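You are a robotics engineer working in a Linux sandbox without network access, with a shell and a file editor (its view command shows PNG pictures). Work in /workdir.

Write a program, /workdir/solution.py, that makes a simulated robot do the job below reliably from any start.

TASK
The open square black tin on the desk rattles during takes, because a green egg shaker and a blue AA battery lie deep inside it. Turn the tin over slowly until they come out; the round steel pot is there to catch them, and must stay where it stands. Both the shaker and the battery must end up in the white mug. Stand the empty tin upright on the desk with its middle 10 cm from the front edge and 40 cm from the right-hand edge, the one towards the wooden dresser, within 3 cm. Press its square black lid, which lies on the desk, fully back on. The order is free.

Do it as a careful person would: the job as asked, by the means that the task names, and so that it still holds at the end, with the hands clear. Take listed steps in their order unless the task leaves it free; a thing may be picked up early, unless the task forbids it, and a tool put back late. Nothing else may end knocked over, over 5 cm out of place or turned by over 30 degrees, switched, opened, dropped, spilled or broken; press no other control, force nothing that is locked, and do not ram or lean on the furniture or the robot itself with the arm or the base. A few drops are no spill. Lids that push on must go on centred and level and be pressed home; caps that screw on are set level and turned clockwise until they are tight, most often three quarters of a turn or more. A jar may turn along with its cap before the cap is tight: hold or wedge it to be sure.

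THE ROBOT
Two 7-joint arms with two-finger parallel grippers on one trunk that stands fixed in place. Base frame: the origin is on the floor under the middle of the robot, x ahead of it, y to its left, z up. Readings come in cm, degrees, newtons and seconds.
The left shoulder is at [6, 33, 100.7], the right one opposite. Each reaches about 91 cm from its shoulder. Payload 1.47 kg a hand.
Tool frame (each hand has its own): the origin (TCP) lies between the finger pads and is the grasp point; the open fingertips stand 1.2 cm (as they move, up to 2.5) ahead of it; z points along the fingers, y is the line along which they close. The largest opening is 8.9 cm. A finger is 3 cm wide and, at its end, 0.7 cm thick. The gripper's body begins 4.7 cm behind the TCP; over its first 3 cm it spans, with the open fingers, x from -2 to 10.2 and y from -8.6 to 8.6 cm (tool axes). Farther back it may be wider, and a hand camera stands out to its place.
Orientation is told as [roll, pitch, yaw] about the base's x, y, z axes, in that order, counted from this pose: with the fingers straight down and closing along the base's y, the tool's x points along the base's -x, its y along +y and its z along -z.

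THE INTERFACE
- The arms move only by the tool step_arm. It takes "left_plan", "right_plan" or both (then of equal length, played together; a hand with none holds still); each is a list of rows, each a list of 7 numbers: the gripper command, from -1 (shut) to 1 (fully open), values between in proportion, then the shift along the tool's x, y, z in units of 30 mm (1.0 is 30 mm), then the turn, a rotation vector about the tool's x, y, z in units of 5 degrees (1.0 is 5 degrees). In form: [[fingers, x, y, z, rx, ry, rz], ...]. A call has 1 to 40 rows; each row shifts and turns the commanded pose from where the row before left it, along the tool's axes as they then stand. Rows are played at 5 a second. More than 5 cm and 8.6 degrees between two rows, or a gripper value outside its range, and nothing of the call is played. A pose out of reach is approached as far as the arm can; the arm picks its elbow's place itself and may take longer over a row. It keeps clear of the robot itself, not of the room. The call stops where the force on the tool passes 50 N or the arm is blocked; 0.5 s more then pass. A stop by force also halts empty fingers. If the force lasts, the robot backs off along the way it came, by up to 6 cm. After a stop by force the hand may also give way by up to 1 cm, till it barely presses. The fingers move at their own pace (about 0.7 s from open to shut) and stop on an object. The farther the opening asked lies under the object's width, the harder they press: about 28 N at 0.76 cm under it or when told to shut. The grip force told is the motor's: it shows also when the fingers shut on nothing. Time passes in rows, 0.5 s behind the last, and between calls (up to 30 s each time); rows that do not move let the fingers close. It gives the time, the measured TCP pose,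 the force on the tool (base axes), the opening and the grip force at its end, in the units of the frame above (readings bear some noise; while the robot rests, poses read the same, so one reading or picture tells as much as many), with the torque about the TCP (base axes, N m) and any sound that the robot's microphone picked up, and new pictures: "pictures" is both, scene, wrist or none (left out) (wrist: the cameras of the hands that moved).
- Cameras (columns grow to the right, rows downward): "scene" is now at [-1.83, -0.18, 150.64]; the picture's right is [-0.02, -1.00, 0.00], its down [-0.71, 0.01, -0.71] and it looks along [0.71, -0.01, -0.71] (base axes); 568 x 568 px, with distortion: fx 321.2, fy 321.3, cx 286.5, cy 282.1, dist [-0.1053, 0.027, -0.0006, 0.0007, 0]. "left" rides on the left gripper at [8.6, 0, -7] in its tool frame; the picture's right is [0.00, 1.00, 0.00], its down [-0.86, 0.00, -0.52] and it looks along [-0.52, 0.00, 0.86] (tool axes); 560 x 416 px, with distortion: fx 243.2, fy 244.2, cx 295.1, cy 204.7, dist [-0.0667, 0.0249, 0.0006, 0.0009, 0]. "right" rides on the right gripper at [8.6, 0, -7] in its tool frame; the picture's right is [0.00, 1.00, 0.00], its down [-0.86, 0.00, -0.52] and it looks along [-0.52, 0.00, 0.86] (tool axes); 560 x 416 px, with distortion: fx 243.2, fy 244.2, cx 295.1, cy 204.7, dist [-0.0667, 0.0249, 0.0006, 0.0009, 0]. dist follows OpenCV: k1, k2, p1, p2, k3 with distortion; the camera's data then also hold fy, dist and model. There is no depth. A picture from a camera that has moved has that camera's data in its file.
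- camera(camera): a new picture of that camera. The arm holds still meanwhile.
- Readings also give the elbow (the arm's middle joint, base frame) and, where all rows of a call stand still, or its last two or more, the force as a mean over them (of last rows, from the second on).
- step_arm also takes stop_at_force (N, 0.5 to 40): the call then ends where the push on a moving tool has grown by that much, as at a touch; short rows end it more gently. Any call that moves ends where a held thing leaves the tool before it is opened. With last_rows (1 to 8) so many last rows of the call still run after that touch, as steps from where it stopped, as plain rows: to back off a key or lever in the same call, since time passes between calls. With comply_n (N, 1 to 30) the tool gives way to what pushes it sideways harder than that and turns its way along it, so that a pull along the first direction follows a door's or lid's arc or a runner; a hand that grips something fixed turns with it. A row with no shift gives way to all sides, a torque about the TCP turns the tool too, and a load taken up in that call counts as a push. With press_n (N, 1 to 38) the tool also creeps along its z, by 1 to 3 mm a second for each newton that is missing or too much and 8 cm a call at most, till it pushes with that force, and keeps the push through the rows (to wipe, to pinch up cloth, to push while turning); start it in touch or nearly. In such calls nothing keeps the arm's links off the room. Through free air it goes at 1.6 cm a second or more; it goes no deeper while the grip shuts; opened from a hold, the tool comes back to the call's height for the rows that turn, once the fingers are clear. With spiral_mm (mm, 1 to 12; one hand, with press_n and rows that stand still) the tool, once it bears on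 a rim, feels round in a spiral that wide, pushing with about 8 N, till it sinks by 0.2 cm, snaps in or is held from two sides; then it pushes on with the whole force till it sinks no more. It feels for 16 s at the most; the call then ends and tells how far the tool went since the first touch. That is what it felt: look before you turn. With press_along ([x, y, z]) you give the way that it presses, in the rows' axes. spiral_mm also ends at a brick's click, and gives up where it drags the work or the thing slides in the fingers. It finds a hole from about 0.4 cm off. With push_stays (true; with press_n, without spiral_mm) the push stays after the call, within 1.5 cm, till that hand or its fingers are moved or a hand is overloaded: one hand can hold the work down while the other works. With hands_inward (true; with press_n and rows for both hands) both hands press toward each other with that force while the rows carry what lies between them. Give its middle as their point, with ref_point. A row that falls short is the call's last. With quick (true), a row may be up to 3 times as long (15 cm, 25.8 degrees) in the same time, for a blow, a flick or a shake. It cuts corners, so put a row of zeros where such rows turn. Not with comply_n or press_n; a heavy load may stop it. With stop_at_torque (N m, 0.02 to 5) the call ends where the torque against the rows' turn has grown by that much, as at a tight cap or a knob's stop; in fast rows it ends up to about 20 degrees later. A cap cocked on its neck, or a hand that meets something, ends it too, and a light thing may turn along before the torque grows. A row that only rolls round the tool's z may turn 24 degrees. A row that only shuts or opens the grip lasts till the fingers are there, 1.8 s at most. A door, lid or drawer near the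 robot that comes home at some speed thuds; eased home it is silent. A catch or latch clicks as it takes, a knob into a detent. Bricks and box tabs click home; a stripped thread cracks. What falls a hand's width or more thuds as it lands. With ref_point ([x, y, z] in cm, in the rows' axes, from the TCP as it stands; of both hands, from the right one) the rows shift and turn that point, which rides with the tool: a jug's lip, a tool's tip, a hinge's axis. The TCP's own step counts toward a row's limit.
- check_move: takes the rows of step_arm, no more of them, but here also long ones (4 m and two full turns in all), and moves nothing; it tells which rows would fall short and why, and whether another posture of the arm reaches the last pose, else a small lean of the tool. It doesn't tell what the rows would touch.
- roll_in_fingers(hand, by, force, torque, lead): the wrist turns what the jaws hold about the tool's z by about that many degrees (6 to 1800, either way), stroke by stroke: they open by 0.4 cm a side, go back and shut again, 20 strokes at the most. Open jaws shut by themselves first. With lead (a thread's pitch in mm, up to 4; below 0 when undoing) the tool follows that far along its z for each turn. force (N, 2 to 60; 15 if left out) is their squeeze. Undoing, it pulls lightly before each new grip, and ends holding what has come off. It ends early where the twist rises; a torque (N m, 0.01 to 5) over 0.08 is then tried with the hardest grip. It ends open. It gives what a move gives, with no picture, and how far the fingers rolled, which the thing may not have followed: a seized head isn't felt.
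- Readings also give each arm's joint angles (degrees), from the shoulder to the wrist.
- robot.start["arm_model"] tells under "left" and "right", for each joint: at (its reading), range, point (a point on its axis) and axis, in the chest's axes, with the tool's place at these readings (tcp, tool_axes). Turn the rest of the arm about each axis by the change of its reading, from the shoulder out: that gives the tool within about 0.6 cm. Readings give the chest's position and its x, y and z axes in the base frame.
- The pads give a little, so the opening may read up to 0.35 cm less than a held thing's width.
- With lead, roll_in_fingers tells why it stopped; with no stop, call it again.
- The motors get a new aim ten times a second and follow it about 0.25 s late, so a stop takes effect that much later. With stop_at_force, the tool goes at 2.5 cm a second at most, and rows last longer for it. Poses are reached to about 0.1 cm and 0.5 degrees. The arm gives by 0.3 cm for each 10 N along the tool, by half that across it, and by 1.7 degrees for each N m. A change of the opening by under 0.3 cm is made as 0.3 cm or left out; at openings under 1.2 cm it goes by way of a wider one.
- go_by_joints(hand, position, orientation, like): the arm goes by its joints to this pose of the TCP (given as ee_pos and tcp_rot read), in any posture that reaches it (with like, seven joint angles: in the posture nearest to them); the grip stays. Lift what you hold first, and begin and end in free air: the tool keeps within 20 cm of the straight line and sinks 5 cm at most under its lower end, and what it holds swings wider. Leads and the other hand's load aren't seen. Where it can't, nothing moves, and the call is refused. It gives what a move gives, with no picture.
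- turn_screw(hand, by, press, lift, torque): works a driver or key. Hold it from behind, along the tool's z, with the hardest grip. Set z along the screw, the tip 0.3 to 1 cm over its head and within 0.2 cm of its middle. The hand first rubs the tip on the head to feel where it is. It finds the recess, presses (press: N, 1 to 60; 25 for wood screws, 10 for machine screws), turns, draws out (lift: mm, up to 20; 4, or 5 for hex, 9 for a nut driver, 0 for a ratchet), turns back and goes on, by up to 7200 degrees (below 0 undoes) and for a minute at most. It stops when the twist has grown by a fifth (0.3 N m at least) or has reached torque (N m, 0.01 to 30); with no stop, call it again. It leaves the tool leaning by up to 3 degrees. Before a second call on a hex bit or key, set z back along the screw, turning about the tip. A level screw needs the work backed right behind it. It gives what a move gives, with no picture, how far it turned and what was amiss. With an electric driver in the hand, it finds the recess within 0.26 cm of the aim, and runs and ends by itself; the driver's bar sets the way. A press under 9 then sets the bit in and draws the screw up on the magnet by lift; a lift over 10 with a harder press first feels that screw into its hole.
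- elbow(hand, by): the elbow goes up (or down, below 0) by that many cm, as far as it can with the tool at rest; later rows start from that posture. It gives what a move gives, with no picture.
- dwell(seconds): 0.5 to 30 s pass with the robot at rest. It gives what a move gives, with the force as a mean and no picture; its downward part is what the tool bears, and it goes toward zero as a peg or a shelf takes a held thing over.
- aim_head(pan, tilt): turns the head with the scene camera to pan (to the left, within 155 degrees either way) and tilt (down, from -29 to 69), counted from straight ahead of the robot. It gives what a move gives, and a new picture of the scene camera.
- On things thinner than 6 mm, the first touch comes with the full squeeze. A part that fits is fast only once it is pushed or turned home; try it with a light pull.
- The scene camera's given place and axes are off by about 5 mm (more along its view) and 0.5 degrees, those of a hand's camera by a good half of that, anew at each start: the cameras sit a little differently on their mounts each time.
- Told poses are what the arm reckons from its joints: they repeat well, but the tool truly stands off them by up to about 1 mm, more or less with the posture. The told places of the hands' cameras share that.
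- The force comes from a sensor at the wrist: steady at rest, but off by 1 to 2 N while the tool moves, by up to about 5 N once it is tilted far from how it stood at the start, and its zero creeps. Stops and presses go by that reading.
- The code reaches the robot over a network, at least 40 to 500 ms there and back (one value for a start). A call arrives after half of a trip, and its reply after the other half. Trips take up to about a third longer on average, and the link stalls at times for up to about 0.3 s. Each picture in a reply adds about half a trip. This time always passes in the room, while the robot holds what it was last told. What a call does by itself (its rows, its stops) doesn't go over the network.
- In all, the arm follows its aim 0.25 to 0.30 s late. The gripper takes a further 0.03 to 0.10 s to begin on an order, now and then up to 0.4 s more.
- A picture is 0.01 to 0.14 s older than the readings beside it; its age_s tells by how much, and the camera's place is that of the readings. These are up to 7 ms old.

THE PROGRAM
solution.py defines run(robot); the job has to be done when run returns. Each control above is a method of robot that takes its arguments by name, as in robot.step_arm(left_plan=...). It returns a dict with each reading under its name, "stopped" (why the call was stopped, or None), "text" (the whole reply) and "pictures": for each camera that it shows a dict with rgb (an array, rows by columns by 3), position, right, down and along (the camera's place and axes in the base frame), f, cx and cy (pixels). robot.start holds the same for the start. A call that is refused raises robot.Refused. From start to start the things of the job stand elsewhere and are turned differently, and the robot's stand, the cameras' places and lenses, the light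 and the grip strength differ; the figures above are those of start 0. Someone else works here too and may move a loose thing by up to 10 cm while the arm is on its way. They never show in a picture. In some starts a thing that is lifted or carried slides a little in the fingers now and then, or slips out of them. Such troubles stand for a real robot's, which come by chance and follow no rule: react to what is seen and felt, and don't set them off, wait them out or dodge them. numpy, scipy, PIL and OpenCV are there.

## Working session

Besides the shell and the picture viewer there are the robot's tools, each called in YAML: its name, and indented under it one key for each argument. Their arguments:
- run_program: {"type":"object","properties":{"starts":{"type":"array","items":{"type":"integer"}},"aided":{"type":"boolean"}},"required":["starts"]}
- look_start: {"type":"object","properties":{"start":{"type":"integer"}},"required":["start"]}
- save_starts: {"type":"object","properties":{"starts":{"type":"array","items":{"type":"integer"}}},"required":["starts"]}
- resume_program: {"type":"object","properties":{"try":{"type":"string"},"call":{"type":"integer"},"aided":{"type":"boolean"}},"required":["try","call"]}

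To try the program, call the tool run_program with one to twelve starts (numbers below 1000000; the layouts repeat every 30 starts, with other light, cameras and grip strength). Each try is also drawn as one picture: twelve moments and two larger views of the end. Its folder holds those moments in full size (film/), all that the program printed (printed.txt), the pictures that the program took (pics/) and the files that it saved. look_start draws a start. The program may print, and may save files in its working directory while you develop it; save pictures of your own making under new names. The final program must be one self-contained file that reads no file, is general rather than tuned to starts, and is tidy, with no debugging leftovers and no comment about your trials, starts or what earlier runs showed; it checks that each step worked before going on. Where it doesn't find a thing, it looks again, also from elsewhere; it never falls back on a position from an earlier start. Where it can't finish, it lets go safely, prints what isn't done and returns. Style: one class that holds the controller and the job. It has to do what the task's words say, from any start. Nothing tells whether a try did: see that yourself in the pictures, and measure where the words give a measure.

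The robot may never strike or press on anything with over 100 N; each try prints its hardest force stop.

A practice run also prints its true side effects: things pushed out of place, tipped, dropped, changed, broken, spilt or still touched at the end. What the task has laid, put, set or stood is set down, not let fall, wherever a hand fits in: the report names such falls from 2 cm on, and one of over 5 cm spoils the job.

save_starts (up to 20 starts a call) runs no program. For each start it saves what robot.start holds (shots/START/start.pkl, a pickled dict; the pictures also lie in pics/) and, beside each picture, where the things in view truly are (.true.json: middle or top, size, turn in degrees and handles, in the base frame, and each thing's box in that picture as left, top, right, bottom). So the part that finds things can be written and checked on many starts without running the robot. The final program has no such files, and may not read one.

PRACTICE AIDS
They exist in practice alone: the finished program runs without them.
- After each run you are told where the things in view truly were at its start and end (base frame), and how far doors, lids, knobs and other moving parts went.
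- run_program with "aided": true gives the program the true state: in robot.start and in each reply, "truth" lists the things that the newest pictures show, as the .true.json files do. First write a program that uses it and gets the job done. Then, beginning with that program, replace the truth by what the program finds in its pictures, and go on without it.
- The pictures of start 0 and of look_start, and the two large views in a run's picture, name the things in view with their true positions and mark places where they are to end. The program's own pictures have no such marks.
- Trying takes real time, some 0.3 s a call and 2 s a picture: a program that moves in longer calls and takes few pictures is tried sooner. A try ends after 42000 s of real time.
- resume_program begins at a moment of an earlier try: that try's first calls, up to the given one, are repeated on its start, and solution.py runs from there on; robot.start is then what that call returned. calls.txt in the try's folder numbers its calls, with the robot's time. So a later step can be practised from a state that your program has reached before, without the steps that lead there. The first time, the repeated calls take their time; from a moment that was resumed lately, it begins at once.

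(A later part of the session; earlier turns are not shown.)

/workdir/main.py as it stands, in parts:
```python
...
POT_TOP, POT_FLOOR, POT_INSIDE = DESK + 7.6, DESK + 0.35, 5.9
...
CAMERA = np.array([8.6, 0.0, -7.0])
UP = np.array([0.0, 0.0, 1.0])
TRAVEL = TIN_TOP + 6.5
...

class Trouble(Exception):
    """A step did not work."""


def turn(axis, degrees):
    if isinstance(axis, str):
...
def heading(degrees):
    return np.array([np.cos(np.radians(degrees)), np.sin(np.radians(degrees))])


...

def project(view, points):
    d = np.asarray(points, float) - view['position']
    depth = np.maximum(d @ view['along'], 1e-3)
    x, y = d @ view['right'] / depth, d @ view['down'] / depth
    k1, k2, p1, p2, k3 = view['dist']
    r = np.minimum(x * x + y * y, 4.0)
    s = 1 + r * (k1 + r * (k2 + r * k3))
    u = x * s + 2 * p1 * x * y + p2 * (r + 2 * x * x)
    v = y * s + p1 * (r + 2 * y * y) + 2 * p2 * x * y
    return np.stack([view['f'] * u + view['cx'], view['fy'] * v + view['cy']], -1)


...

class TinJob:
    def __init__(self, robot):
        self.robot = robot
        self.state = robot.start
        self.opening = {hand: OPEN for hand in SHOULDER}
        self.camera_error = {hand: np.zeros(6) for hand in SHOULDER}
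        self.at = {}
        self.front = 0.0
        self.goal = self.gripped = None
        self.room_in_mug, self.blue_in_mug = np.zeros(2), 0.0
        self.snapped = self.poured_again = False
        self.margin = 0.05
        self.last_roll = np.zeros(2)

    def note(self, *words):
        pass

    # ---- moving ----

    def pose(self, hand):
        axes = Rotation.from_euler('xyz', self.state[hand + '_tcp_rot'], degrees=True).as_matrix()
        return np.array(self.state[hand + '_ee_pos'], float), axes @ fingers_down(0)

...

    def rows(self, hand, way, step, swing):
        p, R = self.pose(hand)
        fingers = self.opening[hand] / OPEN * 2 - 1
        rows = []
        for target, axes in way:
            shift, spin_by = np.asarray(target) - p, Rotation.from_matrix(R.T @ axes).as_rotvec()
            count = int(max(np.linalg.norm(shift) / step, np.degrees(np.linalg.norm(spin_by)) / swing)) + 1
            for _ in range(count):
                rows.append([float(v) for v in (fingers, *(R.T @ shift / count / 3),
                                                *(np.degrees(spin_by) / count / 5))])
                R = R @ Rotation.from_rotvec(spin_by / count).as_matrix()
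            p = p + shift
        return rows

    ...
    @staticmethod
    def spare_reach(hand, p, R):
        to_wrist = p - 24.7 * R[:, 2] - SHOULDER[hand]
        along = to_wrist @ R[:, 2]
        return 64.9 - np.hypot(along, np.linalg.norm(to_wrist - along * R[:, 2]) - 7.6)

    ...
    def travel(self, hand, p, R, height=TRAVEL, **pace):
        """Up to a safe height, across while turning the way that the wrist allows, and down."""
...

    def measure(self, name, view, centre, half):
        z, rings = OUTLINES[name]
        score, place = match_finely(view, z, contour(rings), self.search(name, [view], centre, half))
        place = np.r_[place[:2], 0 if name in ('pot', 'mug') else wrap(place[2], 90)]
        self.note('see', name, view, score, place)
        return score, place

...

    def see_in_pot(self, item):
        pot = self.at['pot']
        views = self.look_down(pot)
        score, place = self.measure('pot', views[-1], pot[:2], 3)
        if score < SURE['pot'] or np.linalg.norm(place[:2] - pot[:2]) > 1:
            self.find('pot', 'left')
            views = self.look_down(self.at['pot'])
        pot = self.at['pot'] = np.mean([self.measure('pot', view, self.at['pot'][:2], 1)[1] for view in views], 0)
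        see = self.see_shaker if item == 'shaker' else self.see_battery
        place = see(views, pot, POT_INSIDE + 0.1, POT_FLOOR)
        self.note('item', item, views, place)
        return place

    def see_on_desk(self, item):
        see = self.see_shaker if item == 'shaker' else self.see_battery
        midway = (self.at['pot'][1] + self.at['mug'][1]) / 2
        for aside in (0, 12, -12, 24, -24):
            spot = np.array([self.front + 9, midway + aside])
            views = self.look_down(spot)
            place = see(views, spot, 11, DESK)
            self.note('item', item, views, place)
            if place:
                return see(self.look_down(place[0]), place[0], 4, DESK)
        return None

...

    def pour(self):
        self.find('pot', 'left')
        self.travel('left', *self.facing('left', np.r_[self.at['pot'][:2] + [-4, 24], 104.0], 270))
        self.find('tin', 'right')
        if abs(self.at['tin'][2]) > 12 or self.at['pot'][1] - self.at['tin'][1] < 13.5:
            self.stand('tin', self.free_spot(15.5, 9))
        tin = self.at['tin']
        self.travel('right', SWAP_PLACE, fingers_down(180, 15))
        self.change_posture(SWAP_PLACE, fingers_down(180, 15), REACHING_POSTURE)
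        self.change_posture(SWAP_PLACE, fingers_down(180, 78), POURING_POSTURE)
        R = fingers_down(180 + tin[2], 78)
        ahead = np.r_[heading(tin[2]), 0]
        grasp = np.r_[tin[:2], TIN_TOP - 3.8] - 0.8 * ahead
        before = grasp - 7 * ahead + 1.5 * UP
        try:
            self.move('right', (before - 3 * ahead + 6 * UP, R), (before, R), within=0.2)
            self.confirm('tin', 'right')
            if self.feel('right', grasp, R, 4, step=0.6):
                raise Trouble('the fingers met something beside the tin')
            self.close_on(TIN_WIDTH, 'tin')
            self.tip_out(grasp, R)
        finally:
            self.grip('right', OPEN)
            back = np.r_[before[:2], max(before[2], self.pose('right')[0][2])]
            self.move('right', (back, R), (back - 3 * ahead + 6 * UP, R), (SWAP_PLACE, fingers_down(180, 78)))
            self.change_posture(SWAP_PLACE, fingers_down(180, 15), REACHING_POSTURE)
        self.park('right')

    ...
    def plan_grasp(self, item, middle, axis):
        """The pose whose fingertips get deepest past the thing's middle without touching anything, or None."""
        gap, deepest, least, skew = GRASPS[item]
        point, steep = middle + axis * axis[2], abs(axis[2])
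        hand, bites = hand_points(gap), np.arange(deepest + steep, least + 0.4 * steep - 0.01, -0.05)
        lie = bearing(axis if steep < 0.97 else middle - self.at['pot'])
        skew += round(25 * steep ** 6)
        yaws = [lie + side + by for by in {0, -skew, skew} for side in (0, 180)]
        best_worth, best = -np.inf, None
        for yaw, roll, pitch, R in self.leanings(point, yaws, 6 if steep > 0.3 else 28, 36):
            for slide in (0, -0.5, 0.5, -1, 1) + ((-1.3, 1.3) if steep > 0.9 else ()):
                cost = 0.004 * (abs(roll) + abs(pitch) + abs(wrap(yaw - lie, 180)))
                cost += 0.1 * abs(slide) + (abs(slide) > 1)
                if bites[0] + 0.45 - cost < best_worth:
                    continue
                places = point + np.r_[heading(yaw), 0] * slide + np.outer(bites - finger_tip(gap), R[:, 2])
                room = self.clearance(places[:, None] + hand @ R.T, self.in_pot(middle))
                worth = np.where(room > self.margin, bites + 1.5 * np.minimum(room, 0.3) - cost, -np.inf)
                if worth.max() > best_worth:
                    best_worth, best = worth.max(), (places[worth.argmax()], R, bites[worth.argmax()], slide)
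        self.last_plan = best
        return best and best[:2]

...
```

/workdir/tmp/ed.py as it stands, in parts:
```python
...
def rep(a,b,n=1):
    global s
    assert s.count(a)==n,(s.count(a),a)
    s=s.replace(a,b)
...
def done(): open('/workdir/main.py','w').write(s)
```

```bash
cd /workdir; sed -n 720,1100p main.py; cat mk.py; cat dbg.py
```

```text
            self.feel('left', p, R, 3)
        self.note('short', item, (p - self.pose('left')[0]) @ R)
        if self.off_by('left', p, R)[0] > 0.6:
            self.margin = min(self.margin + 0.07, 0.25)
        else:
            self.grip('left', 0)
        here, axes = self.pose('left')
        self.move('left', (here + 2 * UP, R), step=0.7)
        self.note('lifted', item, self.gap('left'))
        self.move('left', (p + 7.5 * UP, R), step=1.5, within=2)
        return (middle + np.outer(ENDS[item], axis) - here) @ axes * [1, 0, 1]

    def better_places(self, item, middle, axis):
        """Shifts across its length, the best first, after which the fingers would fit round the thing."""
        offset = (middle - self.at['pot'])[:2]
        along, across = heading(bearing(axis)), heading(bearing(axis) + 90)
        if not self.in_pot(middle):
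            for aside in (1.5, -1.5, 3, -3):
                if self.plan_grasp(item, middle + np.r_[aside * across, 0], axis):
                    yield aside * across
            return
        if item == 'shaker':
            toward = 0.7 * heading(-25) - offset
            across *= 1 if across @ toward > 0 else -1
            shift = max(across @ toward, 1.2) * across
            yield shift + np.clip(along @ toward / 2, -0.8, 0.8) * along
            yield shift
            return
        now, onward = across @ offset, across @ self.last_roll
        for aside in sorted([-2.8, -2.1, 2.1, 2.8], key=lambda aside: ((aside - now) * onward < 0, abs(aside - now))):
            end_room = np.sqrt(POT_INSIDE ** 2 - (abs(aside) + RADIUS[item]) ** 2) - 2.5
            spot = self.at['pot'][:2] + aside * across + np.clip(along @ offset, -end_room, end_room) * along
            if abs(aside - now) > 0.5 and self.plan_grasp(item, np.r_[spot, middle[2]], axis):
                yield (aside - now) * across

    def plan_roll(self, item, middle, shift):
        """Where the shut fingertips touch the thing, and their stroke that rolls it by most of the shift."""
        distance = np.linalg.norm(shift)
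        way = np.r_[shift / distance, 0]
        hand, options = hand_points(0), []
        yaws = bearing(way) + np.arange(0, 360, 90)
        for _, roll, pitch, R in self.leanings(middle, yaws, 20, 18):
            k = np.abs(way @ R[:, :2]).argmax()
            along, side = R[:, k] * np.sign(R[:, k] @ way), R[:, 1 - k]
            half_length, half_width = (1.3, 0.7) if k == 0 else (0.6, 1.5)
            height = RADIUS[item] + (half_width * abs(side[2]) if item == 'battery' else 0)
            for ahead in half_length * np.arange(0.8, -0.5, -0.2):
                # The touch starts this far ahead of the fingertips' middle and wanders back as the thing rolls.
                p = middle - (height + finger_tip(0)) * R[:, 2] - ahead * along
                rolled = min(distance, half_length + ahead)
                stroke = rolled * (way + along)
                path = p + np.outer([0, 0.5, 1], stroke)
                if (self.clearance(path[:, None] + hand @ R.T, self.in_pot(middle)).min() > 0.05
                        and min(self.spare_reach('left', at + 5 * UP, R) for at in path) > 1):
                    cost = 0.05 * np.degrees(abs(side[2])) + 0.01 * np.degrees(abs(along[2])) + 0.1 * abs(ahead)
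                    options.append((rolled - cost, p, R, stroke))
                    break
        return max(options, key=lambda option: option[0])[1:] if options else None

    def roll_aside(self, item, middle, axis):
        plans = (self.plan_roll(item, middle, shift) for shift in self.better_places(item, middle, axis))
        plan = next(filter(None, plans), None)
        if plan is None:
            raise Trouble(f'the {item} cannot be reached')
        p, R, stroke = plan
        self.last_roll = stroke[:2] * (item == 'battery')
        self.note('roll', item, middle - self.at['pot'], stroke / 2)
        self.grip('left', 0)
        self.travel('left', p + 5 * UP, R, height=POT_TOP + 7.5)
        blocked = self.feel('left', p + 1.2 * UP, R, 4, step=0.5)
        if not blocked and self.feel('left', p - 0.7 * UP, R, 1.5, step=0.1):
            self.note('touch', (self.pose('left')[0] - p) @ R)
            self.play('left', [(self.pose('left')[0] + stroke, R)], step=0.12, press_n=3)
        here = self.pose('left')[0]
        self.move('left', (here + 2 * UP, R), step=0.4, within=1)
        self.move('left', (here + 5 * UP, R), self.leaned('left', here + 9 * UP, R), within=2)

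    def put_in_mug(self, item, ends):
        radius = RADIUS[item]
        self.holding('left', 2 * radius, item)
        yaw = bearing(self.pose('left')[1][:, 1]) - 90
        self.find('mug', 'left', yaw)
        R = fingers_down(yaw)
        lower = ends[ends[:, 2].argmax()]
        if item == 'battery' and np.ptp(ends[:, 2]) > 2.75:
            # An upright battery goes into the gap beside the shaker, from just above the rim.
            spot, depth = self.at['mug'][:2] + self.room_in_mug - (R @ lower)[:2], -0.3
        else:
            # The fingers fit into the mug with the battery, but with the shaker only their very tips do.
            off_centre = np.clip(0, ends[:, 0].max() + radius - 3.15, ends[:, 0].min() - radius + 3.15)
            spot, depth = self.at['mug'][:2] - off_centre * R[:2, 0], 0.7 if item == 'shaker' else 3.8
        self.move('left', (np.r_[spot, MUG_TOP + lower[2] + radius + 1.5], R), within=0.15, step=2)
        self.holding('left', 2 * radius, item)
        self.note('carry', item, self.look('left'))
        self.feel('left', np.r_[spot, MUG_TOP + finger_tip(2 * radius) - depth], R, 2)
        self.note('release', item, self.pose('left')[0][2], ends.ravel(), depth)
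        self.holding('left', 2 * radius, item)
        self.confirm('mug', 'left')
        self.shift('left', 0.15 * UP)
        self.grip('left', max(2 * radius + 0.5, self.gap('left') + 0.35))
        self.shift('left', 1.5 * UP, step=0.5)
        self.grip('left', 2 * radius + (1.5 if item == 'shaker' else 0.5))
        self.shift('left', 6 * UP, step=1.5)
        self.grip('left', OPEN)

    def transfer(self, item):
        for _ in range(8):
            lie = self.see_in_pot(item)
            if lie is None and self.see_in_mug(item):
                return
            lie = lie or self.see_on_desk(item)
            if lie is None:
                if not self.poured_again:
                    self.poured_again = True
                    self.pour()
                raise Trouble(f'the {item} was not found')
            grasp = self.plan_grasp(item, *lie)
            self.note('plan', item, lie[0] - self.at['pot'], self.last_plan)
            if grasp is None:
                self.roll_aside(item, *lie)
            else:
                ends = self.pick(item, *lie, *grasp)
                if self.opening['left'] == 0 and abs(self.gap('left') - 2 * RADIUS[item]) < 0.65:
                    self.put_in_mug(item, ends)
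                    # The battery, felt in the fingers until let go inside the mug, may hide under the shaker.
                    if item == 'battery' or self.see_in_mug(item):
                        return
            self.grip('left', OPEN)
        raise Trouble(f'the {item} could not be picked up')

    # ---- the tin and its lid ----

    def from_above(self, place, z, onward=None):
        """The right hand over a square thing, leaning enough to reach it and, with it, an onward point."""
        points = [np.r_[place[:2], z + 6]] + ([] if onward is None else [onward])
        for lean in range(12, 44, 4):
            R = fingers_down(180 + place[2], lean)
            if min(self.spare_reach('right', point, R) for point in points) > 2:
                break
        return np.r_[place[:2], z], R

    def take(self, name, onward):
        """Grip a square thing from above and lift it clear of the desk; gives the pose of the grip."""
        width, z = SQUARE_GRIPS[name]
        self.find(name, 'right')
        p, R = self.from_above(self.at[name], z, onward)
        self.travel('right', p + [-1, 0, 6], R)
        self.at[name] = self.confirm(name, 'right')
        p, R = self.from_above(self.at[name], z, onward)
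        self.move('right', (p + 3.5 * UP, R), within=0.12)
        if self.feel('right', p, R, 3, step=0.5):
            raise Trouble(f'the fingers met the {name}')
        self.close_on(width, name)
        self.gripped = R
        p = self.pose('right')[0]
        self.move('right', (p + 0.8 * UP, R), step=0.5)
        self.holding('right', width, name)
        return p, R

    def free_spot(self, from_pot, from_lid):
        """The spot along the desk that is nearest to the tin's goal and this far from the pot and the lid."""
        for along in sorted(np.arange(-22, 6, 0.5), key=abs):
            y = self.goal[1] + along
            if self.at['pot'][1] - y > from_pot and abs(self.at['lid'][1] - y) > from_lid:
                return np.array([self.goal[0], y])
        raise Trouble('there is no room for the tin')

    def stand(self, name, spot):
        """Carry the open or closed tin to a spot, just above the desk or above the lid, and set it down square."""
        p, R = self.take(name, np.r_[spot, TIN_TOP + 5])
        end, square = np.r_[spot, SQUARE_GRIPS[name][1]], turn('z', -self.at[name][2]) @ R
        way = np.linspace(p[:2], spot, 20)
        over_lid = 'lid' in self.at and np.abs(way - self.at['lid'][:2]).max(1).min() < 8.5
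        lift = (3 if over_lid else 1.5) * UP
        self.move('right', (p + lift, R), (end + lift, square), step=1, swing=4, within=0.15)
        self.holding('right', SQUARE_GRIPS[name][0], name)
        self.feel('right', end - 0.5 * UP, square, 3, step=0.1)
        self.note('tin down', self.pose('right')[0] - end)
        self.at[name] = np.r_[spot, 0]
        self.grip('right', OPEN)
        self.shift('right', 5 * UP, step=1.5)
        self.find(name, 'right')
        if np.linalg.norm(self.at[name][:2] - spot) > 1:
            raise Trouble('the tin does not stand where it was set')

    def fit_lid(self):
        """Hook one corner of the lid over the tin, draw it snug, and lower the rest."""
        self.park('left')
        self.find('tin', 'right')
        self.find('lid', 'right')
        spot = self.free_spot(10.8, 13)
        if np.linalg.norm(self.at['tin'][:2] - spot) > 1:
            self.stand('tin', spot)
        p, R = self.take('lid', np.r_[spot, TIN_TOP + 5])
        edge, tin = (np.r_[self.at['lid'][:2], DESK] - p) @ R * [1, 0, 1], self.at['tin']
        level = turn('z', tin[2] - self.at['lid'][2]) @ R
        corner = np.r_[np.sqrt(2) * heading(tin[2] + 45), 0]

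        def lid_at(aside, above, tilt):
            axes = turn(np.cross(corner, UP), tilt) @ level
            return np.r_[tin[:2], TIN_TOP + above] + aside * corner - axes @ edge, axes

        def height():
            here, axes = self.pose('right')
            return (here + axes @ edge)[2] - TIN_TOP

        over_tin = lid_at(-0.55, 1.6, 6)
        self.move('right', (np.r_[p[:2], over_tin[0][2]], R), over_tin, step=1.5, within=0.15)
        if not self.feel('right', *lid_at(-0.55, -0.7, 6), 2, step=0.1):
            raise Trouble('the lid did not meet the tin')
        self.holding('right', LID_WIDTH, 'lid')
        self.note('lid touch', height())
        # The touch tells how far the lid has slid down in the fingers.
        edge -= (height() + 0.05) * UP @ level
        self.move('right', lid_at(0.35, 0.05, 6), step=0.2)
        self.play('right', [lid_at(0.35, -0.55, 0)], step=0.1, swing=0.6, stop_at_force=5)
        self.feel('right', *lid_at(0.2, -0.8, 0), 5, step=0.1)
        self.note('lid level', height(), self.state['right_force'])
        self.holding('right', LID_WIDTH, 'lid')
        if height() > -0.6:
            raise Trouble('the lid did not go over the rim')
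        self.move('right', lid_at(-0.05, -0.8, 0), step=0.1)
        self.feel('right', *lid_at(-0.05, -2.2, 0), 8, step=0.1)
        if height() < -1.9:
            raise Trouble('the lid did not meet the tin')
        self.note('lid pushed', height(), self.state['right_force'])
        self.grip('right', OPEN)
        self.play('right', [lid_at(-0.05, 4, 0)], step=1.5)
        del self.at['lid']
        self.at['closed tin'] = self.at.pop('tin')

    def press_lid(self):
        """Press the middle of the lid with the shut fingertips until it snaps, and feel how high it sits."""
        self.find('closed tin', 'right')
        self.grip('right', 0)
        p, R = self.from_above(self.at['closed tin'], CLOSED_TOP)
        p -= R @ [-1.5, 0, finger_tip(0)]
        self.move('right', (p + 2 * UP, R), within=0.15)
        self.confirm('closed tin', 'right')
        for force in ({'stop_at_force': 25}, {'stop_at_force': 40}, {}):
            self.play('right', [(p - 2.5 * UP, R)], step=0.1, **force)
            self.note('press', force.get('stop_at_force'), self.snapped, self.pose('right')[0] - p, self.state['right_force'])
            if self.snapped:
                break
        self.move('right', (p + UP, R), step=0.5)
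        self.feel('right', p - UP, R, 3, step=0.1)
        proud = self.pose('right')[0][2] - p[2]
        self.note('pressed', self.pose('right')[0] - p, self.state['right_force'])
        self.move('right', (p + 5 * UP, R))
        self.grip('right', OPEN)
        if abs(proud) > (0.5 if self.snapped else 0.15):
            raise Trouble('the lid is not home')

    def settle_tin(self):
        self.find('closed tin', 'right')
        if np.linalg.norm(self.at['closed tin'][:2] - self.goal) > 1.2:
            self.stand('closed tin', self.goal)

    # ---- the job ----

    def look_around(self):
        self.survey()
        self.calibrate('left', 'pot', (180, 90, 265))
        self.find('mug', 'left')
        self.park('left')
        self.calibrate('right', 'tin', (-180, -90, -255))
        self.find_desk_edges()
        self.park('right')

    def let_go(self, hand):
        """Set down whatever the hand holds, and take it up and away."""
        p, R = self.pose(hand)
        if self.opening[hand] == 0 and self.gap(hand) > 1:
            if hand == 'left':
                spot = np.r_[self.at['pot'][:2], POT_FLOOR + 4]
            elif 'lid' in self.at and self.gap(hand) > (TIN_WIDTH + LID_WIDTH) / 2:
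                spot, R = np.r_[self.at['lid'][:2], LID_TOP], self.gripped
            else:
                spot = np.r_[p[:2], TIN_TOP - 5]
            if np.linalg.norm(spot[:2] - p[:2]) > 1:
                self.travel(hand, np.r_[spot[:2], TRAVEL - 2], R, height=TRAVEL - 2)
            self.feel(hand, spot, R, 3)
            self.grip(hand, min(self.gap(hand) + 0.7, OPEN))
        p, R = self.pose(hand)
        self.move(hand, self.leaned(hand, np.r_[p[:2], max(p[2], TRAVEL)], R), step=1.5, within=2)
        self.grip(hand, OPEN)
        self.park(hand)

    def works(self, step, *arguments):
        try:
            step(*arguments)
        except (Trouble, self.robot.Refused) as trouble:
            print(f'Trouble: {trouble}.')
            self.note('TROUBLE', trouble)
            return False
        return True

    def clear_hands(self):
        for hand in SHOULDER:
            any(self.works(self.let_go, hand) for _ in range(3))

    def attempt(self, step, *arguments):
        for _ in range(6):
            if self.works(step, *arguments):
                return True
            self.clear_hands()
        return False

    def run(self):
        steps = [('find the things', self.look_around),
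                 ('empty the tin into the pot', self.pour),
                 ('put the shaker in the mug', self.transfer, 'shaker'),
                 ('put the battery in the mug', self.transfer, 'battery'),
                 ('put the lid on the tin', self.fit_lid),
                 ('press the lid home', self.press_lid),
                 ('stand the tin in its place', self.settle_tin)]
        not_done, blocked = [], False
        for what, step, *arguments in steps:
            if blocked or not self.attempt(step, *arguments):
                not_done.append(what)
                blocked = blocked or step != self.transfer
        self.clear_hands()
        print('Not done: ' + '; '.join(not_done) + '.' if not_done else 'Done.')


def run(robot):
    TinJob(robot).run()
"""mk.py [run_dir call 'code']: build solution.py with the debugging layer; optionally resume with the job's state at that call"""
import sys,pickle,numpy as np
s=open('main.py').read()+open('dbg.py').read()
if len(sys.argv)>1:
    D=[d for d in pickle.load(open(f'runs/{sys.argv[1]}/data.pkl','rb')) if d['n']<=int(sys.argv[2])]; d=D[-1]
    st=d.get('state',{})
    s+=f"\ndef ENTRY(job):\n    job.robot.n={sys.argv[2]}\n    job.at={{k:np.array(v) for k,v in { {k:v.tolist() for k,v in d['at'].items()} }.items()}}\n    job.robot.T.update({ {k:v for k,v in d['truth'].items()} })\n"
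    s+="    job.opening={h:OPEN if job.gap(h)>8.7 else 0 for h in SHOULDER}\n"
    import json
    S0=pickle.load(open(f"shots/{int(sys.argv[1].split('start')[1])%30}/start.pkl",'rb'))
    am=json.loads(json.dumps(S0['arm_model'],default=lambda o:o.tolist())); tc=pickle.load(open(f'runs/{sys.argv[1]}/data.pkl','rb'))[0]['at'] or D[3]['at']
    s+=f"    job.robot.start={{'arm_model':{am}}}\n    job.robot.T.setdefault('acoustic guitar d string tuning peg',{{'centre':{[float(tc['tin'][0]-24.1),float(tc['tin'][1]-28.3),112.4]}}})\n"
    for k,v in st.items(): s+=f"    job.{k}={v}\n"
    s+='\n'.join('    '+l for l in sys.argv[3].split('\n'))+'\n'
open('solution.py','w').write(s); compile(s,'s','exec')


# ======== debugging layer ========
import pickle, traceback
np.set_printoptions(precision=2, suppress=True, linewidth=200)
NAMES={'tin':'tea tin','pot':'cleaning tank','mug':'mug','lid':'lid','shaker':'egg shaker','battery':'aa cell','closed tin':'lid'}
class Spy:
    def __init__(s,robot):
        s._r=robot; s.start=robot.start; s.Refused=robot.Refused; s.T={}; s.log=open('log.txt','w'); s.n=0; s.job=None; s.take(robot.start); s.el=0
    def say(s,*a,loud=False):
        t=' '.join(str(round(float(x),2)) if isinstance(x,(float,np.floating)) else str(x) for x in a); s.log.write(f'[{s.n}] {t}\n'); s.log.flush()
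        if loud: print(f'[{s.n}]',t)
    def take(s,r):
        for t in r.get('truth') or []:
            n=t['name']; o=s.T.get(n)
            if o and n in('tea tin','lid','cleaning tank','mug') and s.job and min(s.job.opening['right'],8)==8 and o.get('free') and np.linalg.norm(np.subtract(o['centre'],t['centre']))>0.6:
                s.say('MOVED',n,o['centre'],o['yaw'],'->',t['centre'],t['yaw'],t['tilt'],'seen',o['n'],loud=True)
            s.T[n]={**t,'free':True,'n':s.n}
        if s.job and s.job.opening['right']<8:
            for n in('tea tin','lid'):
                if n in s.T: s.T[n]['free']=False
    def __getattr__(s,k):
        f=getattr(s._r,k)
        def g(**kw):
            r=f(**kw); s.n+=1; s.take(r)
            if k!='camera':
                h='left' if 'left_plan' in kw or kw.get('hand')=='left' else 'right'
                if h=='right': s.guitar(r)
                heard=[l for l in r['text'].split('\n') if l.startswith('heard')]
                s.say('  ',k[:4],h[0],np.array(r[h+'_ee_pos']),np.round(r[h+'_tcp_rot']),'g',r[h+'_finger_gap'],'F',np.round(r[h+'_force'],1),'q',np.round(r[h+'_joint angles']).astype(int),'el',np.round(r[h+'_elbow']).astype(int),r['stopped'] or '',*heard)
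                if r['stopped'] and 'stop_at_force' not in kw: s.say('STOP',r['stopped'],loud=True)
                if any('thud' in x for x in heard): s.say(*heard,loud=True)
            return r
        return g
    def guitar(s,r):
        t=s.T.get('acoustic guitar d string tuning peg')
        if not t: return
        g=np.array(t['centre'])+[-2.2,-5.2,0]+np.outer(np.linspace(-2.5,1,8),[1,-.45,4])
        m=s.start['arm_model']['right'] if 'arm_model' in s.start else None
        if not m: return
        R=np.eye(3);o=np.zeros(3);P=[];A=[]
        for pt,ax,q0,q in zip(np.array(m['point'])+[0,0,100.7],m['axis'],m['at'],r['right_joint angles']):
            P.append(R@pt+o);A.append(R@ax);k=turn(ax,q-q0);o=o+R@(pt-k@pt);R=R@k
        b=P[4]+A[4]*((P[3]-P[4])@A[4]); c=[P[1],P[3],b,P[4],P[6],np.array(r['right_ee_pos'])]
        pts=np.concatenate([np.linspace(u,v,20) for u,v in zip(c,c[1:])]); dist=np.linalg.norm(pts[:,None]-g,axis=-1).min()
        if dist<s.near[0]: s.near=(round(float(dist),1),s.n)
    near=(99,0)
    def where(s,name):
        t=s.T.get(NAMES[name])
        if not t: return np.zeros(3)
        c=np.array(t['centre'][:2])
        if name=='mug' and t.get('handles'):
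            h=np.array(t['handles'][0][:2])-c; c=c-1.9*h/np.linalg.norm(h)
        return np.r_[c,t['yaw']]
class Dbg(TinJob):
    DATA=[]
    def keep(s,tag,views,**k):
        s.DATA.append(dict(tag=tag,views=views,n=s.robot.n,truth={n:dict(s.robot.T[n]) for n in list(NAMES.values())+['desk top'] if n in s.robot.T},at={a:b.copy() for a,b in s.at.items()},pose={h:s.pose(h) for h in SHOULDER},state=dict(camera_error='{'+','.join(f'{h!r}:np.array({e.tolist()})' for h,e in s.camera_error.items())+'}',front=repr(s.front and float(s.front)),goal='None' if s.goal is None else f'np.array({s.goal.tolist()})'),**k))
    def note(s,tag,*a):
        S=s.robot
        if tag=='see':
            name,view,score,place=a; e=place-S.where(name); e[2]=wrap(e[2],90) if name in('tin','lid','closed tin') else 0
            S.say('see',name,score,'err',e); s.keep('see '+name,[view],place=place)
        elif tag=='item':
            name,views,place=a; s.keep('item '+name,views,place=place); t=S.T.get(NAMES[name],{})
            S.say('item',name,place and (place[0]-t.get('centre',0),round(bearing(place[1]))),'true',S.where(name)-S.where('pot')*[1,1,0],t.get('centre',[0,0,0])[2],t.get('tilt'),'pot err',(s.at['pot']-S.where('pot'))[:2])
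        elif tag=='survey':
            S.say('survey err',*[(v-S.where(k))[:2] for k,v in a[0].items()])
        elif tag=='desk':
            t=S.T.get('desk top',{'top':[0,0]}); S.say('desk err',a[1]-(t['top'][0]-8.8),a[2]-(t['top'][1]-57),*a[3:]); s.keep('desk',[a[0]])
        elif tag=='plan':
            p=a[2]; S.say('plan',a[0],a[1],p and (Rotation.from_matrix(p[1]@fingers_down(0)).as_euler('xyz',degrees=True).round(),round(float(p[2]),2),p[3]))
        elif a and isinstance(a[-1],dict):
            s.keep(tag,[a[-1]]); n={'held':'tin','carry':a[0]}.get(tag,'lid'); h='left' if tag=='carry' else 'right'; p,R=s.pose(h); t=S.T.get(NAMES[n])
            S.say(tag,n,t and (R.T@(t['centre']-p),t['tilt'],S.n-t['n']),*([S.where('lid')-S.where('tin')] if n=='lid' else []))
        else: S.say(tag,*a)
    def look(s,hand):
        v=TinJob.look(s,hand)
        if not s.at: s.keep('survey',[v])
        return v
def run(robot):
    spy=Spy(robot); job=spy.job=Dbg(spy)
    try: ENTRY(job)
    except Exception as e:
        spy.say('FAILED',repr(e),loud=True); spy.say(traceback.format_exc())
    finally: spy.say('guitar',spy.near); pickle.dump(Dbg.DATA,open('data.pkl','wb'))
def ENTRY(job): job.run()
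def shove(job,name,by,yaw=0):
    old=job.at[name].copy(); spot=old[:2]+by
    p,R=job.take(name,np.r_[spot,TIN_TOP]); end=np.r_[spot,p[2]]; R2=turn('z',yaw)@R
    job.move('right',(end+.8*UP,R2),step=1); job.feel('right',end-.5*UP,R2,3,step=.1); job.grip('right',OPEN); job.shift('right',5*UP,step=1.5)
    job.at[name]=old; job.park('right'); job.note('shoved',name,job.robot.near); job.robot.near=(99,0)
```

```bash
cd /workdir; cp main.py tmp/main_v5.py; cat tmp/ed.py; awk 'length>120{print FILENAME": "FNR": "length": "$0}' main.py; cat tmp/ck.py | head -50; cat lg.sh; python -m pyflakes main.py 2>&1 | head
```

```text
s=open('/workdir/main.py').read()
def rep(a,b,n=1):
    global s
    assert s.count(a)==n,(s.count(a),a)
    s=s.replace(a,b)
def between(a,b,new):
    global s
    i=s.index(a); j=s.index(b,i); s=s[:i]+new+s[j:]
def done(): open('/workdir/main.py','w').write(s)
main.py: 489: 123:             self.travel('left', np.r_[centre[:2] + spread * heading(side), TRAVEL + 7] - R @ CAMERA, R, height=POT_TOP + 7)
main.py: 689: 127:             if 30 < yaw % 360 < 315 and R[2, 2] < -0.8 and self.spare_reach('left', point - 2.3 * R[:, 2] + 7.5 * UP, R) > 1.2:
main.py: 961: 126:             self.note('press', force.get('stop_at_force'), self.snapped, self.pose('right')[0] - p, self.state['right_force'])
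import sys,re,pickle,numpy as np,collections
np.set_printoptions(precision=1,suppress=True,linewidth=200)
for r in sys.argv[1:]:
    L=open(r+'/log.txt').read().split('\n'); D=pickle.load(open(r+'/data.pkl','rb')); T=D[-1]['truth']
    sc=collections.defaultdict(list); ex=[]
    for l in L:
        m=re.match(r'\[\d+\] see ([a-z ]+) ([\d.]+) err',l)
        if m: sc[m[1]].append(float(m[2]))
        m=re.match(r'\[\d+\] (battery score|in mug shaker|lid touch|lid level|lid pushed|press|guitar|desk err|lifted \w+) (.*)',l)
        if m: ex.append(m[1].replace('battery','b').replace('shaker','s').replace('lid ','')+':'+'/'.join(m[2].split()[:{'press':2,'desk err':4}.get(m[1],1)]))
        if ' roll ' in l: ex.append('R'+l.split()[2][0])
        if 'TROUBLE' in l: ex.append('!!')
    out=f"{r[5:]} "+' '.join(f"{k[:3]} {min(v):.2f}-{np.median(v):.2f}" for k,v in sc.items())
    if 'egg shaker' in T:
        mug=D[-1]['at']['mug'][:2]
        out+=f" egg {np.array(T['egg shaker']['centre'])-[*mug,76]} bat {np.array(T['aa cell']['centre'])-[*mug,76]}"
    print(out); print('    ',*ex)
#!/bin/bash
# lg.sh run [from to]: notes only, and moves between the given call numbers
awk -v a=${2:-0} -v b=${3:-0} '/^\[/{n=substr($1,2)+0; mv=($0 ~ /^\[[0-9]+\]    /); if(n>=a && (b==0 || n<=b) && (!mv || b>0)) print}' runs/$1/log.txt | sed 's/stopped in row \([0-9]*\) ([a-z]* hand): /STOP\1 /; s/array//g; s/  */ /g' | cut -c1-${W:-170}
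python3.13: No module named pyflakes
```

```bash
cd /workdir; cat > tmp/e1.py <<'EOF'
exec(open('tmp/ed.py').read())
rep('''class Trouble(Exception):
    """A step did not work."""


''','')
s=s.replace('raise Trouble(','raise RuntimeError(').replace('except (Trouble,','except (RuntimeError,')
rep('''            self.travel('left', np.r_[centre[:2] + spread * heading(side), TRAVEL + 7] - R @ CAMERA, R, height=POT_TOP + 7)
''','''            eye = np.r_[centre[:2] + spread * heading(side), TRAVEL + 7]
            self.travel('left', eye - R @ CAMERA, R, height=POT_TOP + 7)
''')
rep('''            if 30 < yaw % 360 < 315 and R[2, 2] < -0.8 and self.spare_reach('left', point - 2.3 * R[:, 2] + 7.5 * UP, R) > 1.2:
''','''            lifted = point - 2.3 * R[:, 2] + 7.5 * UP
            if 30 < yaw % 360 < 315 and R[2, 2] < -0.8 and self.spare_reach('left', lifted, R) > 1.2:
''')
rep('''class TinJob:
    def __init__''','''class TinJob:
    """The right hand works the tin and its lid; the left hand takes the things from the pot to the mug.

    A step that finds something amiss raises RuntimeError, and is tried again with the hands cleared.
    """

    def __init__''')
rep('''        self.at = {}
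        self.front = 0.0''','''        self.at = {}  # x, y and yaw of each thing, as last seen
        self.front = 0.0''')
def doc(head,text):
    assert s.count(head)==1,head
    i=s.index(head); j=s.index('\n',i)+1
    ind=' '*(i-s.rfind('\n',0,i)-1+4)
    return s[:j]+ind+'"""'+text+'"""\n'+s[j:]
for h,t in [('def project(view, points):','Pixel positions of points, with the lens distortion.'),
 ('def rows(self, hand, way, step, swing):','Rows through the poses, each of at most `step` cm and `swing` degrees.'),
 ('def spare_reach(hand, p, R):','How much farther the arm could stretch at this pose.'),
 ('def measure(self, name, view, centre, half):','How well a thing\'s outline fits in this view, and its place.'),
 ('def see_in_pot(self, item):','The middle and axis of the shaker or battery in the pot, or None.'),
 ('def see_on_desk(self, item):','The middle and axis of the shaker or battery on the desk, or None.'),
 ('def pour(self):','Take the tin by its sides from the front and empty it, while the left camera watches the pot.'),
 ('def roll_aside(self, item, middle, axis):','Roll a thing with the shut fingertips to where it can be gripped.'),
 ('def put_in_mug(self, item, ends):','Lower the held thing into the mug as far as the fingers fit, and let go.'),
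 ('def transfer(self, item):','Bring the shaker or the battery into the mug, looking anew after each miss or slip.'),
 ('def settle_tin(self):','Check where the closed tin stands, and carry it to its goal if it is not there.'),
 ('def look_around(self):','Find the things and the desk\'s edges, and calibrate both hand cameras.'),
 ]:
    s=doc(h,t)
done()
EOF
python tmp/e1.py
cat > fin.py <<'EOF'
"""fin.py: build the clean solution.py from main.py"""
import re
s=open('main.py').read()
s=s.replace('''    def note(self, *words):
        pass

''','')
s=''.join(l for l in s.splitlines(True) if not l.lstrip().startswith('self.note(') and 'last_plan' not in l)
for a,b in [(", R, bites[worth.argmax()], slide)",", R)"),("return best and best[:2]","return best")]:
    assert s.count(a)==1,a
    s=s.replace(a,b)
assert 'note' not in s
compile(s,'s','exec')
for i,l in enumerate(s.split('\n')):
    if len(l)>120: print('long',i+1,len(l),l)
open('solution.py','w').write(s); open('tmp/final.py','w').write(s)
EOF
python fin.py; grep -n "Trouble" main.py; python mk.py
```

```text
1027:            print(f'Trouble: {trouble}.')
```

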